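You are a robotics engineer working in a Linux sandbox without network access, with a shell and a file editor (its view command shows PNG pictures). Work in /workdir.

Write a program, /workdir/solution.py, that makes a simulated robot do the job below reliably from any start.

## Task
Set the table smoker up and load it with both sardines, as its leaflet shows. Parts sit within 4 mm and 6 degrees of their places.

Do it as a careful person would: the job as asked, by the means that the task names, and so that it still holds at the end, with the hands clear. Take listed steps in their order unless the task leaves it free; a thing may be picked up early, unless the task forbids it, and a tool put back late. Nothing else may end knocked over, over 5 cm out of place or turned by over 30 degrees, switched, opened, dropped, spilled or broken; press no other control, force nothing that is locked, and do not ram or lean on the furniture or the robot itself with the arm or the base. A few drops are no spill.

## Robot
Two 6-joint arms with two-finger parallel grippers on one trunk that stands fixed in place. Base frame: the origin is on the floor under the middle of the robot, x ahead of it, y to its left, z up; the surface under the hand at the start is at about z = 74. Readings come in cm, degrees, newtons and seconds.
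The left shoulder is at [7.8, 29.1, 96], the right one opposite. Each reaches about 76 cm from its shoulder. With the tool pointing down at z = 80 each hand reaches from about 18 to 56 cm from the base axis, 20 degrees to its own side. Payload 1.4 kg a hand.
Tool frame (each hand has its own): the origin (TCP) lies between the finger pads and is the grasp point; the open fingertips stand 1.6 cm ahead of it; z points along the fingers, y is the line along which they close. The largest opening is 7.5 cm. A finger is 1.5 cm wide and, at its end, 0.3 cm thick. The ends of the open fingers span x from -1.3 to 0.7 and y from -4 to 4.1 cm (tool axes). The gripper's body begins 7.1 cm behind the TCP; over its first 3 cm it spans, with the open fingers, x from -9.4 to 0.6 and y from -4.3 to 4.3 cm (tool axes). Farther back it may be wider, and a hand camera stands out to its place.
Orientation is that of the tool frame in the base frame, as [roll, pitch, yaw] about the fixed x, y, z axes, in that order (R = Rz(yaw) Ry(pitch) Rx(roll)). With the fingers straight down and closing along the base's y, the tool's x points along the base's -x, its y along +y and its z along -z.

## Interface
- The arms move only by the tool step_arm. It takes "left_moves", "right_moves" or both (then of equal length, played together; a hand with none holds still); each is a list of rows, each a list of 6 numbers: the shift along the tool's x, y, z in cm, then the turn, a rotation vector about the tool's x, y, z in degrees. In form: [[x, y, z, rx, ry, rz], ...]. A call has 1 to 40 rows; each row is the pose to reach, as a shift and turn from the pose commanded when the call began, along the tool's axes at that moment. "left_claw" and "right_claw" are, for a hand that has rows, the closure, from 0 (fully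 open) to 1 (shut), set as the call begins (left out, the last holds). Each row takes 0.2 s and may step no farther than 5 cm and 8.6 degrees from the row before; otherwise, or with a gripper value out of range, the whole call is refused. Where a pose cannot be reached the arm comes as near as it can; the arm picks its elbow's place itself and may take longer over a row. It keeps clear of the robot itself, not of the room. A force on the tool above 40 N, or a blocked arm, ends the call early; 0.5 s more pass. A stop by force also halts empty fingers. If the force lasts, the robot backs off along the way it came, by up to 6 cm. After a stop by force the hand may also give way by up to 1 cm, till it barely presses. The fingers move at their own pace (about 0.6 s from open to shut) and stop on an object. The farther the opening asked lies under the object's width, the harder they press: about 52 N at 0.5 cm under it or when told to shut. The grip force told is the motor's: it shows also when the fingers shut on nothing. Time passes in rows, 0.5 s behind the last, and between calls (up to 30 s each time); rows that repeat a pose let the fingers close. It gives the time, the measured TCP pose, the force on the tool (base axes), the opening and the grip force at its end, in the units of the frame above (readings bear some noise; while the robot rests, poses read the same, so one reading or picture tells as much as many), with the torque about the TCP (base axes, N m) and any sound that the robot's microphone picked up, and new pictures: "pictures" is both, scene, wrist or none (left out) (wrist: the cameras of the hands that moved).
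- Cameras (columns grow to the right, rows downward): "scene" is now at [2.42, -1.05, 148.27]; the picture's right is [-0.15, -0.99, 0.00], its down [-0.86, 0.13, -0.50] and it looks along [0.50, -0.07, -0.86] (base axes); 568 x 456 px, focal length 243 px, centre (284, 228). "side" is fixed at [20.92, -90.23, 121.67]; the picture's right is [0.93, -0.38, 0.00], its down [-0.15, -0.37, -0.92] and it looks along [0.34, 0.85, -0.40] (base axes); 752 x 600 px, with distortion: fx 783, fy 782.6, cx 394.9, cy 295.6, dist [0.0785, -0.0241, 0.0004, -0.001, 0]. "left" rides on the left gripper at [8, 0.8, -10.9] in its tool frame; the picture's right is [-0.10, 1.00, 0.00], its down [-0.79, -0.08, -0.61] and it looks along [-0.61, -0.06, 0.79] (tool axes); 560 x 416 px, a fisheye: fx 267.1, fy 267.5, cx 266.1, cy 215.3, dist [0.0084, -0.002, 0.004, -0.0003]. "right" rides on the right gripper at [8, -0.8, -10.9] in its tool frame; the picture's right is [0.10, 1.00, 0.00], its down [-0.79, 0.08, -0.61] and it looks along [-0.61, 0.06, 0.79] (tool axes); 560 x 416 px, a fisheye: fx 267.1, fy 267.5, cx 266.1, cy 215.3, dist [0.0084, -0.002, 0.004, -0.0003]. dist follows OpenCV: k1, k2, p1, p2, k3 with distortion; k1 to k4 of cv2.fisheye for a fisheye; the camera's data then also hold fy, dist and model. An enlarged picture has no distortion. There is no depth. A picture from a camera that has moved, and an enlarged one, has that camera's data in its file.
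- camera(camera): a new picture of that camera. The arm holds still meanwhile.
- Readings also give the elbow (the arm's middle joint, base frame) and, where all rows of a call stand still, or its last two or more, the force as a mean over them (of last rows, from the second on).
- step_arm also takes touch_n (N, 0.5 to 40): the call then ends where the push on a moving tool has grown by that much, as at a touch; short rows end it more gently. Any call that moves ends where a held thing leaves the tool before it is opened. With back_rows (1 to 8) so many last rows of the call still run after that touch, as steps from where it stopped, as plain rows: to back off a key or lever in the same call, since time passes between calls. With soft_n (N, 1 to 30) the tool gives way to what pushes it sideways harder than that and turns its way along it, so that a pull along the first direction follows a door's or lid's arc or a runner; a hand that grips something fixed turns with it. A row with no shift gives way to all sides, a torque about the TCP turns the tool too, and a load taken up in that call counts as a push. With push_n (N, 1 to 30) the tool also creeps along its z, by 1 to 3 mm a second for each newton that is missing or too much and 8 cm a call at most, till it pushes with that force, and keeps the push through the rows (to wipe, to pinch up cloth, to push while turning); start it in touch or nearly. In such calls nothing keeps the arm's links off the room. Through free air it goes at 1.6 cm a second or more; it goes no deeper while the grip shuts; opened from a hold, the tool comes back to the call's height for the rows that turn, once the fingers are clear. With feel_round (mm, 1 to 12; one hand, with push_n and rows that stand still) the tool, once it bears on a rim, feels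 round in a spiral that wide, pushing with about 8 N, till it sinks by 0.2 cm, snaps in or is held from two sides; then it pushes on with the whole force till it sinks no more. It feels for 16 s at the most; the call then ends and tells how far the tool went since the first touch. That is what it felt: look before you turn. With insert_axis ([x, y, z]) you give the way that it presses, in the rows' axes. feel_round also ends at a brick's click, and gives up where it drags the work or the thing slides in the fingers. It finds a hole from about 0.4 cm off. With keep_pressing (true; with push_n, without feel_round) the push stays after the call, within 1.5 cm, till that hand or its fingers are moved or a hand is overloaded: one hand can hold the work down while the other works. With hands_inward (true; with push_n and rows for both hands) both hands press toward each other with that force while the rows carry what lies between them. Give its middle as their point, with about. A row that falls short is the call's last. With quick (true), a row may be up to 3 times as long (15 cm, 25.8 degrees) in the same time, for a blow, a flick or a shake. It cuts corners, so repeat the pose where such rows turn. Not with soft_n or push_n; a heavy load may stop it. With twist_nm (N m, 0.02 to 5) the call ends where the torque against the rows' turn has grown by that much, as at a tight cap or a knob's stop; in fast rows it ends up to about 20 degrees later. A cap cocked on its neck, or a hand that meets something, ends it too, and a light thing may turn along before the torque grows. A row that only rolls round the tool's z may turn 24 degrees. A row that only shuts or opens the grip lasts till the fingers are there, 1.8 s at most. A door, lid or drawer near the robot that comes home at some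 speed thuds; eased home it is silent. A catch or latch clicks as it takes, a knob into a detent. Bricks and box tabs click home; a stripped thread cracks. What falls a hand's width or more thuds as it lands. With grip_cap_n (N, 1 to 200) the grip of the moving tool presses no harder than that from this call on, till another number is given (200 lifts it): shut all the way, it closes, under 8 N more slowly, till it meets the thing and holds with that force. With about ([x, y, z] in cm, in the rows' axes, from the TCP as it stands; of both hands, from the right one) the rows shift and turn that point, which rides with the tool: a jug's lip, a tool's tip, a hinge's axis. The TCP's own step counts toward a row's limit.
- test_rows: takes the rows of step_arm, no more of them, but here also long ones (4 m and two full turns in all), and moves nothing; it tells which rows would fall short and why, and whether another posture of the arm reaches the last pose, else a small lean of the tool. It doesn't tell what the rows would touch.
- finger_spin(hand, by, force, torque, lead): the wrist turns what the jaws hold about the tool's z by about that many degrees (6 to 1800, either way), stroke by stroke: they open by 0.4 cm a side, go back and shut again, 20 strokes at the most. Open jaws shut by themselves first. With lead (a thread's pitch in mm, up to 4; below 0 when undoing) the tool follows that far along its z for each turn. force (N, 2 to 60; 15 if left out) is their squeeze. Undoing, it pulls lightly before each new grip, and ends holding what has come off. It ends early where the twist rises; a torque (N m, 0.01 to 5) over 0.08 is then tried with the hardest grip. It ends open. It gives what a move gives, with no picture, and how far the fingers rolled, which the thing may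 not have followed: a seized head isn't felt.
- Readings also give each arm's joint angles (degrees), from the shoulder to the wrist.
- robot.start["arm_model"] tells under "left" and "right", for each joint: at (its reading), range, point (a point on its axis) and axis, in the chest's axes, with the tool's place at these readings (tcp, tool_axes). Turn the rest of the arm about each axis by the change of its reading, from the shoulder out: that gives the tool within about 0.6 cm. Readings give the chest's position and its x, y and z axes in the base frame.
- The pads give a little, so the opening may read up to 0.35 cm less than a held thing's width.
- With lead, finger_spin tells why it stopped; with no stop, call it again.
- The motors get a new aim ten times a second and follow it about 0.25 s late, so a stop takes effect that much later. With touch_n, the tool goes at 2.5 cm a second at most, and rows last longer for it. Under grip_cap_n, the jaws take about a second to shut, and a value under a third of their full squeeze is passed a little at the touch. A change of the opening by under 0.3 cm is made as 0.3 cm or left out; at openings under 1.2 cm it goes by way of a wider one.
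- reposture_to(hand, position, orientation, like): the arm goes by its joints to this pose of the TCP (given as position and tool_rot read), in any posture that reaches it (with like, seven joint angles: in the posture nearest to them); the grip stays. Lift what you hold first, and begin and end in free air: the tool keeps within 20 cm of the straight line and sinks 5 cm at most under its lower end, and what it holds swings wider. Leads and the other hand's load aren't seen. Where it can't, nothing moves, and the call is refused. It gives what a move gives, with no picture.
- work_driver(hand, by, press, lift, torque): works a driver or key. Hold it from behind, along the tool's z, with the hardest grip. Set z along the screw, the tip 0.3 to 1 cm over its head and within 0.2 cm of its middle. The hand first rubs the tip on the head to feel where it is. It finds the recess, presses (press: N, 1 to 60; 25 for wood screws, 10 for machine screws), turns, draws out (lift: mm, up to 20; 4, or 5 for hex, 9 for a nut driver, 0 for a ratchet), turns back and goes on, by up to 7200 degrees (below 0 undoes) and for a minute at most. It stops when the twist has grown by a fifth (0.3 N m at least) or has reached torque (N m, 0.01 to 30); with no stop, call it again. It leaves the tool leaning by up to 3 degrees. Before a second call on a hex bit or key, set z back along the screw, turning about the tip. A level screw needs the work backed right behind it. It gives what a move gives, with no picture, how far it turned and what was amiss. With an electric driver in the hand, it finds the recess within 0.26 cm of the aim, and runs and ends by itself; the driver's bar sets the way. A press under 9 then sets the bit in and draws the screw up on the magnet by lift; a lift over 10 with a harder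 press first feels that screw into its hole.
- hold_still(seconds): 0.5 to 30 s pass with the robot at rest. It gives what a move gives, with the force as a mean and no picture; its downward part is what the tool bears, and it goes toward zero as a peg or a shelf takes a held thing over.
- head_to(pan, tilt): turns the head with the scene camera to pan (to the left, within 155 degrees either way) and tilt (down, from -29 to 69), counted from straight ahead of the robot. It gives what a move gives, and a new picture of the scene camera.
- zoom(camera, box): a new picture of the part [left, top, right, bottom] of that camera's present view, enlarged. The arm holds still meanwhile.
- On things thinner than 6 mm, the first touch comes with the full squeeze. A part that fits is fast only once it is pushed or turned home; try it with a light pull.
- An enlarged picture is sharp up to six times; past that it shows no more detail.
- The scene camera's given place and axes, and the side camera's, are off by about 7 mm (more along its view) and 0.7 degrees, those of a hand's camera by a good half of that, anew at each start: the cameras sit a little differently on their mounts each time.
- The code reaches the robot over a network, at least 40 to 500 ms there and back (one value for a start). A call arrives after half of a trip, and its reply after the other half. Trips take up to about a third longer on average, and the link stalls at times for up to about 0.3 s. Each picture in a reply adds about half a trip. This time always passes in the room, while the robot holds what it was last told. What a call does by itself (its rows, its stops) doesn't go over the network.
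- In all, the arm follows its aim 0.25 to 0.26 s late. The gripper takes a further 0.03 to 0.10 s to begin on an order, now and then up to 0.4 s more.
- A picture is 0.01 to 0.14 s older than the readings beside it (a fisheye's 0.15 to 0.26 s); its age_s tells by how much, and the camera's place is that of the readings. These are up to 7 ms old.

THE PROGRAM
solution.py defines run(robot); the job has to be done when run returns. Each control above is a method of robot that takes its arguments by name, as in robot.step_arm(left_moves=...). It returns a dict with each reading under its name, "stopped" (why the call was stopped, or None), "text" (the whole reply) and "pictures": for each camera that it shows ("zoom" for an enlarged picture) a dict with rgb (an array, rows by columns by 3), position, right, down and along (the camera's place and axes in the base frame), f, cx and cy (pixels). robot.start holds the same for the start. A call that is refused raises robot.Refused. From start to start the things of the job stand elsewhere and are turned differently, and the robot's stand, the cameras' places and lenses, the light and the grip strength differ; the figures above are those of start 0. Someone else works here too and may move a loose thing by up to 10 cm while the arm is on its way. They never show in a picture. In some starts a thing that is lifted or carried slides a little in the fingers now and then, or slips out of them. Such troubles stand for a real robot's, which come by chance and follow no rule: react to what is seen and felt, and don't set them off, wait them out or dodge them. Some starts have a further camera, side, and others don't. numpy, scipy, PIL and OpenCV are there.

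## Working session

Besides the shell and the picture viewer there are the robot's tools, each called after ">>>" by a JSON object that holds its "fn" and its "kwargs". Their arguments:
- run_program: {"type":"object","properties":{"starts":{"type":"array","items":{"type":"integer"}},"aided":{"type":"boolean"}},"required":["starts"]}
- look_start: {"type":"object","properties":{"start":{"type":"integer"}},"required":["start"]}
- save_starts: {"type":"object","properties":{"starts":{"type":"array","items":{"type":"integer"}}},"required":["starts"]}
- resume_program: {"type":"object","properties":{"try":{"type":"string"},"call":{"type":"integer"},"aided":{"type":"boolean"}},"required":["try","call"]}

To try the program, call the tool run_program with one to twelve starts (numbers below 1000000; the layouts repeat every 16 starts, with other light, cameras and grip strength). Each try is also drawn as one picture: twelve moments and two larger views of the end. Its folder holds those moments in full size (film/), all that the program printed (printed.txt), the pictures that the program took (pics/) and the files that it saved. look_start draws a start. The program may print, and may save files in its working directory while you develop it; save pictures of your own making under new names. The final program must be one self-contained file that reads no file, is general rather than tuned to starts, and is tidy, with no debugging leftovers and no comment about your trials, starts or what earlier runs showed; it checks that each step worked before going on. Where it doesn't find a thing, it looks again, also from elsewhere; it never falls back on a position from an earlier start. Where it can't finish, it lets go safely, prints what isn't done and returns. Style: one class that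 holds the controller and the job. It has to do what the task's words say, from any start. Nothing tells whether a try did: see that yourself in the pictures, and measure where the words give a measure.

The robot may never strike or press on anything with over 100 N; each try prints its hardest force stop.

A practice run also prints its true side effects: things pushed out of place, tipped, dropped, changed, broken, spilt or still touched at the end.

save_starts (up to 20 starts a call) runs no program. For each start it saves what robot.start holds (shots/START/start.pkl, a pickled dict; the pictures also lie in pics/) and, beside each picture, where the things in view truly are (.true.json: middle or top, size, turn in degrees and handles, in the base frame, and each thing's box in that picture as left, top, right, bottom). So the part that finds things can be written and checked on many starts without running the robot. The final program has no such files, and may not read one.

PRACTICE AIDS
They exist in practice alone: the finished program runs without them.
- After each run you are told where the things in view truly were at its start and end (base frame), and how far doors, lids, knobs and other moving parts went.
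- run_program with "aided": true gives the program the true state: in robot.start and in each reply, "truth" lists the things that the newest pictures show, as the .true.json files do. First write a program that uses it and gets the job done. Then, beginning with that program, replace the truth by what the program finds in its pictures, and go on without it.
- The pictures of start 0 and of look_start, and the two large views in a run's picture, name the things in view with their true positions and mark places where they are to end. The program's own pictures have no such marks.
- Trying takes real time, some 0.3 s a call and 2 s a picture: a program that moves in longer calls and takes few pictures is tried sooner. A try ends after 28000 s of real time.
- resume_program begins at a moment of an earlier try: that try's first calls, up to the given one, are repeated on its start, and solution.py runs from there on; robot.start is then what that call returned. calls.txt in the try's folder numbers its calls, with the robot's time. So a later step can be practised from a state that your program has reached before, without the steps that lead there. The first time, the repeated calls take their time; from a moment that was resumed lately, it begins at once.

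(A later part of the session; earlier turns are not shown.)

```bash
cd /workdir; ls; wc src/*.py; ls dev; ls runs | tail -30
```

```text
dev
mont.py
pics
runs
shots
solution.py
src
src_bak10
src_bak3
src_bak4
src_bak5
src_bak6
src_bak7
src_bak8
src_bak9
start0
truth.py
v
   152    897   6443 src/p1_geometry.py
   198   1542  11149 src/p2_shapes.py
   220   1675  12739 src/p3_vision.py
   356   2791  19835 src/p4_plan.py
   884   5863  50347 src/p5_job.py
  1810  12768 100513 total
__pycache__
_e.py
_t.py
an1.py
an2.py
an3.py
an4.py
an5.py
an6.py
an7.py
arm.py
armdims.py
armv.py
bias.py
calib0.py
cams0.pkl
det1.py
dims.py
ed.py
edges.py
fing.py
fing2.py
fish.py
fish2.py
fish3.py
fish4.py
fish5.py
fish6.py
fish7.py
fish8.py
fish9.py
fishcases.pkl
fishlib.py
fishobs.pkl
fishobs.py
fishset.py
fishtrue.pkl
fishtrue2.pkl
fit.py
gate.py
geo.py
jumps.py
lay.py
loc0.pkl
loc0.py
main.py
mk.sh
ov.py
plot.py
probe.py
reach.py
rect.py
rel.py
replay.py
rfish.py
rk.py
rk2.py
rl.py
rp.py
servo.py
shp.py
st1.py
st2.py
st3.py
stall.py
stand.py
stand2.py
stops.py
t_askew.py
t_cramp.py
t_cup.py
t_find.py
t_finds.py
t_hand.py
t_hmax.py
t_jump.py
t_part.py
t_rack.py
t_slide.py
t_speck.py
t_top.py
t_top2.py
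t_top3.py
top.py
top2.py
tr.sh
tracer.py
variants.py
wrapper.py
025_start73
025_start74
026_start47
027_start47
028_start53
028_start54
028_start55
028_start56
028_start60
028_start61
028_start62
028_start63
028_start64
028_start67
028_start89
028_start90
029_start67
030_start67
031_start65
031_start66
031_start68
031_start69
031_start70
031_start71
031_start72
031_start76
031_start77
031_start78
031_start79
031_start80
```

```bash
cd /workdir; cat src/p1_geometry.py src/p2_shapes.py
```

```text
"""Sets up the table smoker and loads it with both sardines. Lengths are in cm, angles in degrees."""
import heapq
import itertools
from collections import Counter, namedtuple

import cv2
import numpy as np
from scipy.spatial import ConvexHull
from scipy.spatial.transform import Rotation

TABLE = 74.0
HANDS = ('left', 'right')
EYE = np.eye(4)


# ---------------------------------------------------------------- poses

def pose(position=(0, 0, 0), axes=np.eye(3)):
    T = np.eye(4)
    T[:3, :3], T[:3, 3] = axes, position
    return T


def turn(radians):
    return cv2.Rodrigues(np.asarray(radians, float).reshape(3, 1))[0]


def flat(x=0, y=0, z=0, yaw=0):
    return pose((x, y, z), turn([0, 0, np.radians(yaw)]))


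def heading(T):
    return np.degrees(np.arctan2(T[1, 0], T[0, 0]))


def tilt(T):
    return np.degrees(np.arccos(np.clip(T[2, 2], -1, 1)))


def inv(T):
    return pose(-T[:3, :3].T @ T[:3, 3], T[:3, :3].T)


def apply(T, points):
    return np.asarray(points) @ np.swapaxes(T[..., :3, :3], -1, -2) + (T[:3, 3] if T.ndim == 2 else T[:, None, :3, 3])


def nudge(T, step):
    """T shifted by step[:3] and turned about its own origin by step[3:] (radians)."""
    return pose(T[:3, 3] + step[:3], turn(step[3:]) @ T[:3, :3])


def between(A, B):
    """The nudge that takes A to B."""
    return np.r_[B[:3, 3] - A[:3, 3], Rotation.from_matrix(B[:3, :3] @ A[:3, :3].T).as_rotvec()]


def spread(shift, angle):
    """Covariance of a nudge with these standard deviations."""
    return np.diag(np.r_[np.ones(3) * shift, np.ones(3) * np.radians(angle)] ** 2)


def lever(arm):
    """How a nudge of a body acts at a point that far from its pivot."""
    return np.block([[np.eye(3), np.cross(np.eye(3), arm).T], [np.zeros((3, 3)), np.eye(3)]])


def both(T):
    """T's axes, for both halves of a nudge."""
    return np.kron(np.eye(2), T[:3, :3])


def turned(covariance, T):
    return both(T) @ covariance @ both(T).T


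def tool(position, side=180, lean=0):
    """Fingers down, the hand's camera on the given side, the hand leaning toward it."""
    return flat(*position, side) @ pose(axes=np.diag([1., -1, -1]) @ turn([0, -np.radians(lean), 0]))


# ---------------------------------------------------------------- arm

UPPER_ARM, FOREARM, WRIST, HAND, ROLL_OFFSET, STRAIGHT_ELBOW = 26.4, 25.22, 7.39, 16.6, 4.44, 13.74
SHOULDER = {'left': np.array([6., 30, 96]), 'right': np.array([6., -30, 96])}
BODY_FRONT = 19
HAND_CORNERS = np.array([(x, side * y, z) for x, y, z in ((10, 2, -12), (1, 4.5, -7), (-9.4, 4.5, -7)) for side in (-1, 1)])


def joints(hand, T):
    """Six joint angles for tool poses, and seventh the distance from shoulder to wrist."""
    x, z = T[..., :3, 0], T[..., :3, 2]
    wrist = T[..., :3, 3] - ROLL_OFFSET * x - HAND * z - SHOULDER[hand]
    swing = np.arctan2(wrist[..., 1], wrist[..., 0])
    ahead = np.stack([np.cos(swing), np.sin(swing), 0 * swing], -1)
    pitch = np.arctan2((z * ahead).sum(-1), z[..., 2]) % (2 * np.pi)
    sideways = np.arcsin(np.clip(z[..., 1] * ahead[..., 0] - z[..., 0] * ahead[..., 1], -1, 1))
    out = np.hypot(wrist[..., 0], wrist[..., 1]) - 2 - WRIST * np.sin(pitch)
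    up = wrist[..., 2] - WRIST * np.cos(pitch)
    span = np.hypot(out, up)
    bend = np.arccos(np.clip((span ** 2 - UPPER_ARM ** 2 - FOREARM ** 2) / (2 * UPPER_ARM * FOREARM), -1, 1))
    shoulder = np.arctan2(out, up) - np.arctan2(FOREARM * np.sin(bend), UPPER_ARM + FOREARM * np.cos(bend))
    unrolled = ahead * np.cos(pitch)[..., None] - np.array([0, 0, 1.]) * np.sin(pitch)[..., None]
    roll = np.arctan2((np.cross(unrolled, x) * z).sum(-1), (unrolled * x).sum(-1))
    elbow = bend + np.radians(STRAIGHT_ELBOW)
    angles = np.stack([swing, shoulder, elbow, pitch - shoulder - elbow, sideways, roll], -1)
    return np.concatenate([np.degrees(angles), span[..., None]], -1)


def forward(hand, q):
    """The tool pose at these joint angles."""
    swing, shoulder, elbow, wrist, sideways, roll = np.radians(q[:6])
    ahead, across = np.array([np.cos(swing), np.sin(swing), 0]), np.array([-np.sin(swing), np.cos(swing), 0])

    def link(angle):
        return ahead * np.sin(angle) + np.array([0, 0, np.cos(angle)])

    pitch = shoulder + elbow + wrist
    place = (SHOULDER[hand] + 2 * ahead + UPPER_ARM * link(shoulder) + WRIST * link(pitch)
             + FOREARM * link(shoulder + elbow - np.radians(STRAIGHT_ELBOW)))
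    z, unrolled = link(pitch) * np.cos(sideways) + across * np.sin(sideways), link(pitch + np.pi / 2)
    x = unrolled * np.cos(roll) + np.cross(z, unrolled) * np.sin(roll)
    return pose(place + ROLL_OFFSET * x + HAND * z, np.c_[x, np.cross(z, x), z])


def strain(hand, T):
    """Grows as tool poses near the arm's limits or the robot's body; infinite a little beyond them."""
    inward = -(T[..., 0, :3] @ HAND_CORNERS.T).min(-1) - T[..., 0, 3]
    q = np.concatenate([np.abs(joints(hand, T)[..., 3:]), inward[..., None]], -1)
    easy, limit = np.array([72, 45, 90, 46, -BODY_FRONT - 2.5]), np.array([85, 75, 113, 50.6, -BODY_FRONT])
    over = np.maximum((q - easy) / (limit - easy), 0)
    return np.where(over.max(-1) < 1.15, (over ** 3 + 10 * np.maximum(over - 1, 0)) @ [1, 1, 1, 2, 1], np.inf)


def within_reach(hand, T):
    """The joint angles for a tool pose, leant outward a little and then drawn toward the shoulder as far as needed."""
    toward = np.r_[SHOULDER[hand][:2] - T[:2, 3], 0]
    toward /= np.linalg.norm(toward)
    steps = [np.r_[toward * max(0, .4 * (n - 4)), np.radians(min(n, 4)) * np.cross([0, 0, 1], toward)] for n in np.arange(0, 24, .5)]
    q = joints(hand, np.array([nudge(T, step) for step in steps]))
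    return q[np.argmax((q[:, 6] < 51.4) & (np.abs(q[:, 3]) < 86.5)), :6]


def eased(start, goal, pace):
    """Tool poses from start to goal, about pace apart; the camera swings round on the robot's side."""
    sides = [np.degrees(np.arctan2(T[0, 1], -T[1, 1])) % 360 for T in (start, goal)]
    A, B = (pose(T[:3, 3], (flat(yaw=-side) @ T)[:3, :3]) for T, side in zip((start, goal), sides))
    step, swing = between(A, B), sides[1] - sides[0]
    length = max(np.linalg.norm(step[:3]), np.hypot(swing, np.degrees(np.linalg.norm(step[3:]))) / 2.5)
    shares = np.linspace(0, 1, int(1.5 * length / pace) + 2 + 2 * (length > .3))[1:]
    return [pose(T[:3, 3], (flat(yaw=sides[0] + swing * share) @ T)[:3, :3])
            for share in shares ** 2 * (3 - 2 * shares) for T in [nudge(A, step * share)]]


# ---------------------------------------------------------------- shapes
# Each has its origin in the middle of its foot and its x axis along its length. Lines, circles (radius, z) and the
# flanks of rods (end, end, radius) or of a fish's body (x, half width) are what a camera sees as edges; along gaps it
# should see none. Boxes and tubes (inner radius, outer radius, z0, z1) hide what is behind them, lattices other parts only.

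Shape = namedtuple('Shape', 'lines boxes circles rods tubes body lattices gaps', defaults=((),) * 8)


def mirrored(items, axes=(0, 1)):
    items = [np.array(item, float) for item in items]
    for axis in axes:
        items += [item * np.where(np.arange(3) == axis, -1, 1) for item in items]
    return items


def path(*points):
    return list(zip(points[:-1], points[1:]))


def rectangle(x, y, z, corner=0.0):
    return (mirrored([((x, corner - y, z), (x, y - corner, z))], (0,))
            + mirrored([((corner - x, y, z), (x - corner, y, z))], (1,)))


def block(x, y, z0, z1):
    return rectangle(x, y, z1) + rectangle(x, y, z0) + mirrored([((x, y, z0), (x, y, z1))])


def upright(radius, z0, z1):
    return (0, 0, z0), (0, 0, z1), radius


def stand_shape():
    post = (path((7.7, 6.4, .42), (7.7, 6.4, 7.4), (9.8, 6.4, 7.4), (9.8, 4.3, 7.4), (9.8, 4.3, .42))
            + path((7.7, 6, .42), (7.7, 6, 7.4), (9.4, 6, 7.4), (9.4, 4.3, 7.4), (9.4, 4.3, .42))
            + path((9.8, 6.4, 0), (9.8, 6.4, 7.4)))
    bar = [((x, -y, z), (x, y, z)) for x, y in ((7.25, 6), (9.8, 4.3)) for z in (5.75, 6.15)]
    base = mirrored([((-7.7, 6.4, .42), (7.7, 6.4, .42))], (1,)) + mirrored([((9.8, -4.3, .42), (9.8, 4.3, .42))], (0,))
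    return Shape(lines=rectangle(9.8, 6.4, 0) + base + mirrored(post) + mirrored(bar, (0,)),
                 boxes=[((-9.8, -6.4, 0), (9.8, 6.4, .42))] + mirrored([((7.25, -6.2, 5.75), (9.8, 6.2, 6.15))], (0,))
                 + mirrored([((7.7, 6, 0), (9.8, 6.4, 7.4)), ((9.4, 4.3, 0), (9.8, 6.4, 7.4))]),
                 circles=[(2.7, 1.25), (3.1, 1.25), (2.7, .42), (3.1, .42)], tubes=[(2.7, 3.1, 0, 1.25)])


def pan_shape():
    ledge = [((x, -5.6, z), (x, 5.6, z)) for x, z in ((7.95, 4.05), (7.95, 3.75), (9, 4.05))]
    handle = [((10.6, -2, z), (10.6, 2, z)) for z in (5.3, 6.55)]
    rims = [line for size in ((9.2, 5.8, 7.8), (9, 5.6, 7.8), (9.2, 5.8, 0), (9, 5.57, .33)) for line in rectangle(*size, .4)]
    end = [((9, -5.6, 0), (9.2, 5.6, 7.8)), ((7.95, -5.6, 3.75), (9, 5.6, 4.05)), ((9.2, -2, 5.4), (10.6, 2, 6.6))]
    return Shape(lines=rims + mirrored([((9.15, 5.68, 0), (9.15, 5.68, 7.8))]) + mirrored(ledge + handle, (0,)),
                 boxes=[((-9.2, -5.8, 0), (9.2, 5.8, .2))] + mirrored(end, (0,))
                 + mirrored([((-9, 5.6, 0), (9, 5.8, 7.8))], (1,)),
                 circles=[(2.45, .75), (2.8, .75), (2.45, .2), (2.8, .2)], tubes=[(2.45, 2.8, 0, .75)])


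def plate_shape():
    legs = (mirrored([((7.65, -5.3, 0), (7.65, 5.3, 0))], (0,))
            + mirrored([((7.65, 5.3, 0), (7.65, 5.3, 2.5)), ((7.38, 5.3, 0), (7.38, 5.3, 2.23))]))
    return Shape(lines=rectangle(7.65, 5.3, 2.5) + legs + mirrored([((-7.38, 5.3, 2.23), (7.38, 5.3, 2.23))], (1,))
                 + block(2, .18, 2.5, 3.4),
                 boxes=[((-7.65, -5.3, 2.23), (7.65, 5.3, 2.5)), ((-2, -.18, 2.5), (2, .18, 3.4))]
                 + mirrored([((7.38, -5.3, 0), (7.65, 5.3, 2.5))], (0,)))


def rack_shape():
    wires = mirrored([((x, 2.8, .3), (x, 4.3, .3)) for x in np.linspace(-7.93, 7.93, 11)], (1,))
    return Shape(lines=block(2.45, .15, .4, 2.97), boxes=[((-2.45, -.15, .4), (2.45, .15, 2.97))],
                 rods=[(*rod, .15) for rod in rectangle(8.55, 5.15, .15, .3)] + [(*wire, .1) for wire in wires],
                 lattices=[((-8.7, -5.3, 0), (8.7, 5.3, .25))], gaps=mirrored([((x, -4.5, .2), (x, 4.5, .2)) for x in (9.1, 9.4)], (0,)))


def fingers_shape(opening):
    """The edges of the fingers that their camera sees, in the tool frame."""
    y = opening / 2
    return Shape(lines=mirrored(path((.9, y + .12, -5.25), (.9, y, -1.4), (.9, y, 1.25), (.9, y + .2, 1.25),
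                                     (.9, y + .6, -1.4), (.9, y + 2.3, -5.55)), (1,)))


def gripper_shape(opening):
    """What the hand hides, in the tool frame."""
    y = opening / 2
    finger = [((back, y, z0), (1, y + thick, z1))
              for z0, z1, back, thick in ((0, 1.6, -2, .5), (-1.5, 0, -3.4, .8), (-3, -1.5, -5, 1.4), (-6, -3, -9.4, 2.4))]
    return Shape(boxes=mirrored(finger, (1,)) + [((-9.4, -4.5, -9), (1, 4.5, -5.5)), ((-7.3, -2.9, -17), (-1.5, 2.9, -7))])


def arm_shapes(hand, T):
    """The camera's stalk, the wrist and the forearm of a hand at T, each with its pose."""
    swing, shoulder, elbow, wrist = joints(hand, T)[:4]
    link = flat(*apply(T, [-ROLL_OFFSET, 0, -HAND]), swing) @ pose(axes=turn(np.radians([0, shoulder + elbow + wrist, 0])))
    return [(Shape(boxes=[((0, -.5, -12.5), (9.5, .5, -11))]), T),
            (Shape(boxes=[((-9.5, -2, -3.2), (-1, 2, 1.5)), ((-7, -2, -7), (-2, 2, 0))]), link),
            (Shape(boxes=[((-3.3, -2.3, -25), (1.5, 2.3, 2))]), link @ pose((0, 0, -WRIST), turn(np.radians([0, -wrist, 0]))))]


SHAPES = {
    'stand': stand_shape(),
    'pan': pan_shape(),
    'plate': plate_shape(),
    'burner': Shape(circles=[(2.5, 0), (2.5, 2.5), (1.65, 3), (1.65, 3.6), (1.35, 3.6)],
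                    rods=[upright(2.5, 0, 2.5), upright(1.65, 3, 3.6)], tubes=[(0, 2.5, 0, 2.5), (0, 1.65, 0, 3.6)]),
    'cup': Shape(circles=[(2.25, 0), (2.25, 2), (2.12, 2), (2.12, 1.95)], rods=[upright(2.25, 0, 2)],
                 tubes=[(0, 2.25, 0, 1.7), (2.12, 2.25, 0, 2)]),
    'rack': rack_shape(),
    'lid': Shape(lines=rectangle(8.7, 5.3, 0), gaps=rectangle(8.7, 5.3, 1.05, 1),
                 boxes=[((-9.27, -5.87, .8), (9.27, 5.87, 1.05)), ((-8.7, -5.3, 0), (8.7, 5.3, .8))],
                 rods=[upright(1.4, 2.1, 3.6)] + [(*rod, .14) for rod in rectangle(9.28, 5.88, .925)],
                 circles=[(1.4, 2.1), (1.4, 3.6)], tubes=[(0, 1.4, 2.1, 3.6)]),
    'tray': Shape(lines=rectangle(8, 6.25, .8, 1.2) + rectangle(7.75, 6, .9, 1.2), boxes=[((-7.7, -6, 0), (7.7, 6, .25))],
                  lattices=mirrored([((7.75, -6.25, 0), (8, 6.25, .9))], (0,)) + mirrored([((-8, 6, 0), (8, 6.25, .9))], (1,))),
    'sardine': Shape(lines=mirrored(path((5.2, .42, .8), (7.03, 1.41, .8), (5.77, 0, .8)), (1,)) + path((-6.8, -.15, .8), (-6.8, .15, .8)),
                     body=[(-6.8, .15), (-6.55, .38), (-5.6, .85), (-4, 1.19), (-1.7, 1.33), (1, 1.23), (3.3, .84), (5.2, .31)],
                     boxes=[((-4, -.8, .35), (1, .8, 1.25))], lattices=[((-5, -1.3, .5), (2.5, 1.3, 1.1)), ((-6.8, -.9, 0), (6.8, .9, 1.6))]),
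}
CUP_ENDS = Shape(circles=[(r, z) for r in (.5, 1, 1.5) for z in (0, 2)], tubes=[(0, 2.25, 0, 2)])
CUP_OVER = pose((0, 0, 2), np.diag([1., -1, -1]))


def kind(name):
    return name.split()[0]


def outline(shape, eye, step):
    """Points along the shape's edges as seen from eye, their directions, and a number for each edge, below zero for gaps."""
    lines = [np.array(line, float) for line in shape.lines]
    for side in (-1, 1):
        for a, b, r in shape.rods:
            ends = np.array([a, b], float)
            axis = (ends[1] - ends[0]) / np.linalg.norm(ends[1] - ends[0])
            toward = eye - ends[0] - axis * (axis @ (eye - ends[0]))
            far = max(np.linalg.norm(toward), r)
            lines.append(ends + r / far * (r / far * toward + side * np.sqrt(1 - (r / far) ** 2) * np.cross(axis, toward)))
        if shape.body:
            x, r = np.array(shape.body).T
            y, z = eye[1], (eye[2] - .75) / .59
            a = np.arctan2(z, y) + side * np.arccos(np.clip((r + np.gradient(r, x) * (eye[0] - x)) / np.hypot(y, z), -.8, .8))
            lines += [np.array(line) for line in path(*np.c_[x, r * np.cos(a), .75 + .59 * r * np.sin(a)])]
    points, ways, numbers = [], [], []
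    for number, (a, b) in enumerate([*shape.gaps, *lines], -len(shape.gaps)):
        length = np.linalg.norm(b - a)
        n = max(1, int(length / step))
        points.append(a + (np.arange(n)[:, None] + .5) / n * (b - a))
        ways.append(np.tile((b - a) / length, (n, 1)))
        numbers.append(np.full(n, number))
    for number, (r, z) in enumerate(shape.circles):
        n = max(16, int(2 * np.pi * r / step))
        a = (np.arange(n) + .5) * 2 * np.pi / n
        points.append(np.c_[r * np.cos(a), r * np.sin(a), np.full(n, z)])
        ways.append(np.c_[-np.sin(a), np.cos(a), 0 * a])
        numbers.append(len(lines) + 4 * number + np.arange(n) * 4 // n)
    return np.vstack(points), np.vstack(ways), np.concatenate(numbers)


def hidden(shape, points, eye, grow):
    """Which points the shape hides from eye: grown a little for other things, shrunk for its own edges."""
    ray = eye - points
    ray[np.abs(ray) < 1e-9] = 1e-9
    result = np.zeros(len(points), bool)
    if shape.boxes:
        boxes = np.sort([*shape.boxes, *shape.lattices * (grow > 0)], axis=1)
        a, b = ((boxes[:, 0] - grow - points[:, None]) / ray[:, None], (boxes[:, 1] + grow - points[:, None]) / ray[:, None])
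        result |= (np.maximum(np.minimum(a, b).max(2), 0) < np.minimum(np.maximum(a, b).min(2), 1)).any(1)
    for inner, outer, z0, z1 in shape.tubes:
        a, b = (z0 - grow - points[:, 2]) / ray[:, 2], (z1 + grow - points[:, 2]) / ray[:, 2]
        enter, leave = np.maximum(np.minimum(a, b), 0), np.minimum(np.maximum(a, b), 1)
        closest = np.clip(-(points[:, :2] * ray[:, :2]).sum(1) / (ray[:, :2] ** 2).sum(1), enter, leave)
        r = [np.linalg.norm(points[:, :2] + t[:, None] * ray[:, :2], axis=1) for t in (enter, leave, closest)]
        result |= (enter < leave) & (r[2] < outer + grow) & (np.maximum(r[0], r[1]) > (inner - grow if inner else -1))
    return result


def distance(shape, points):
    """From points to the shape; zero inside it and, as hands come from above, under its boxes."""
    result = np.full(points.shape[:-1], np.inf)
    for box in list(shape.boxes) + list(shape.lattices):
        low, high = np.sort(np.array(box, float), axis=0)
        low[2] = -np.inf
        result = np.minimum(result, (np.maximum(np.maximum(low - points, points - high), 0) ** 2).sum(-1))
    for inner, outer, z0, z1 in shape.tubes:
        r, z = np.hypot(points[..., 0], points[..., 1]), points[..., 2]
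        result = np.minimum(result, (r - np.clip(r, inner, outer)) ** 2 + (z - np.clip(z, z0, z1)) ** 2)
    return np.sqrt(result)


def room(points, things):
    """From points to the nearest of things, a list of (kind, pose)."""
    result = np.full(points.shape[:-1], 9.0)
    for what, T in things:
        local = apply(inv(T), points.reshape(-1, 3)).reshape(points.shape)
        near = (np.abs(local[..., :2]) < HALF_SIZE[what] + 4).all(-1) & (local[..., 2] < 12)
        result[near] = np.minimum(result[near], distance(SHAPES[what], local[near]))
    return result


SKELETON = {what: outline(shape._replace(gaps=()), np.array([0, 0, 50.]), 1.2)[0] for what, shape in SHAPES.items()}
HALF_SIZE = {what: np.abs(points[:, :2]).max(0) for what, points in SKELETON.items()}
```

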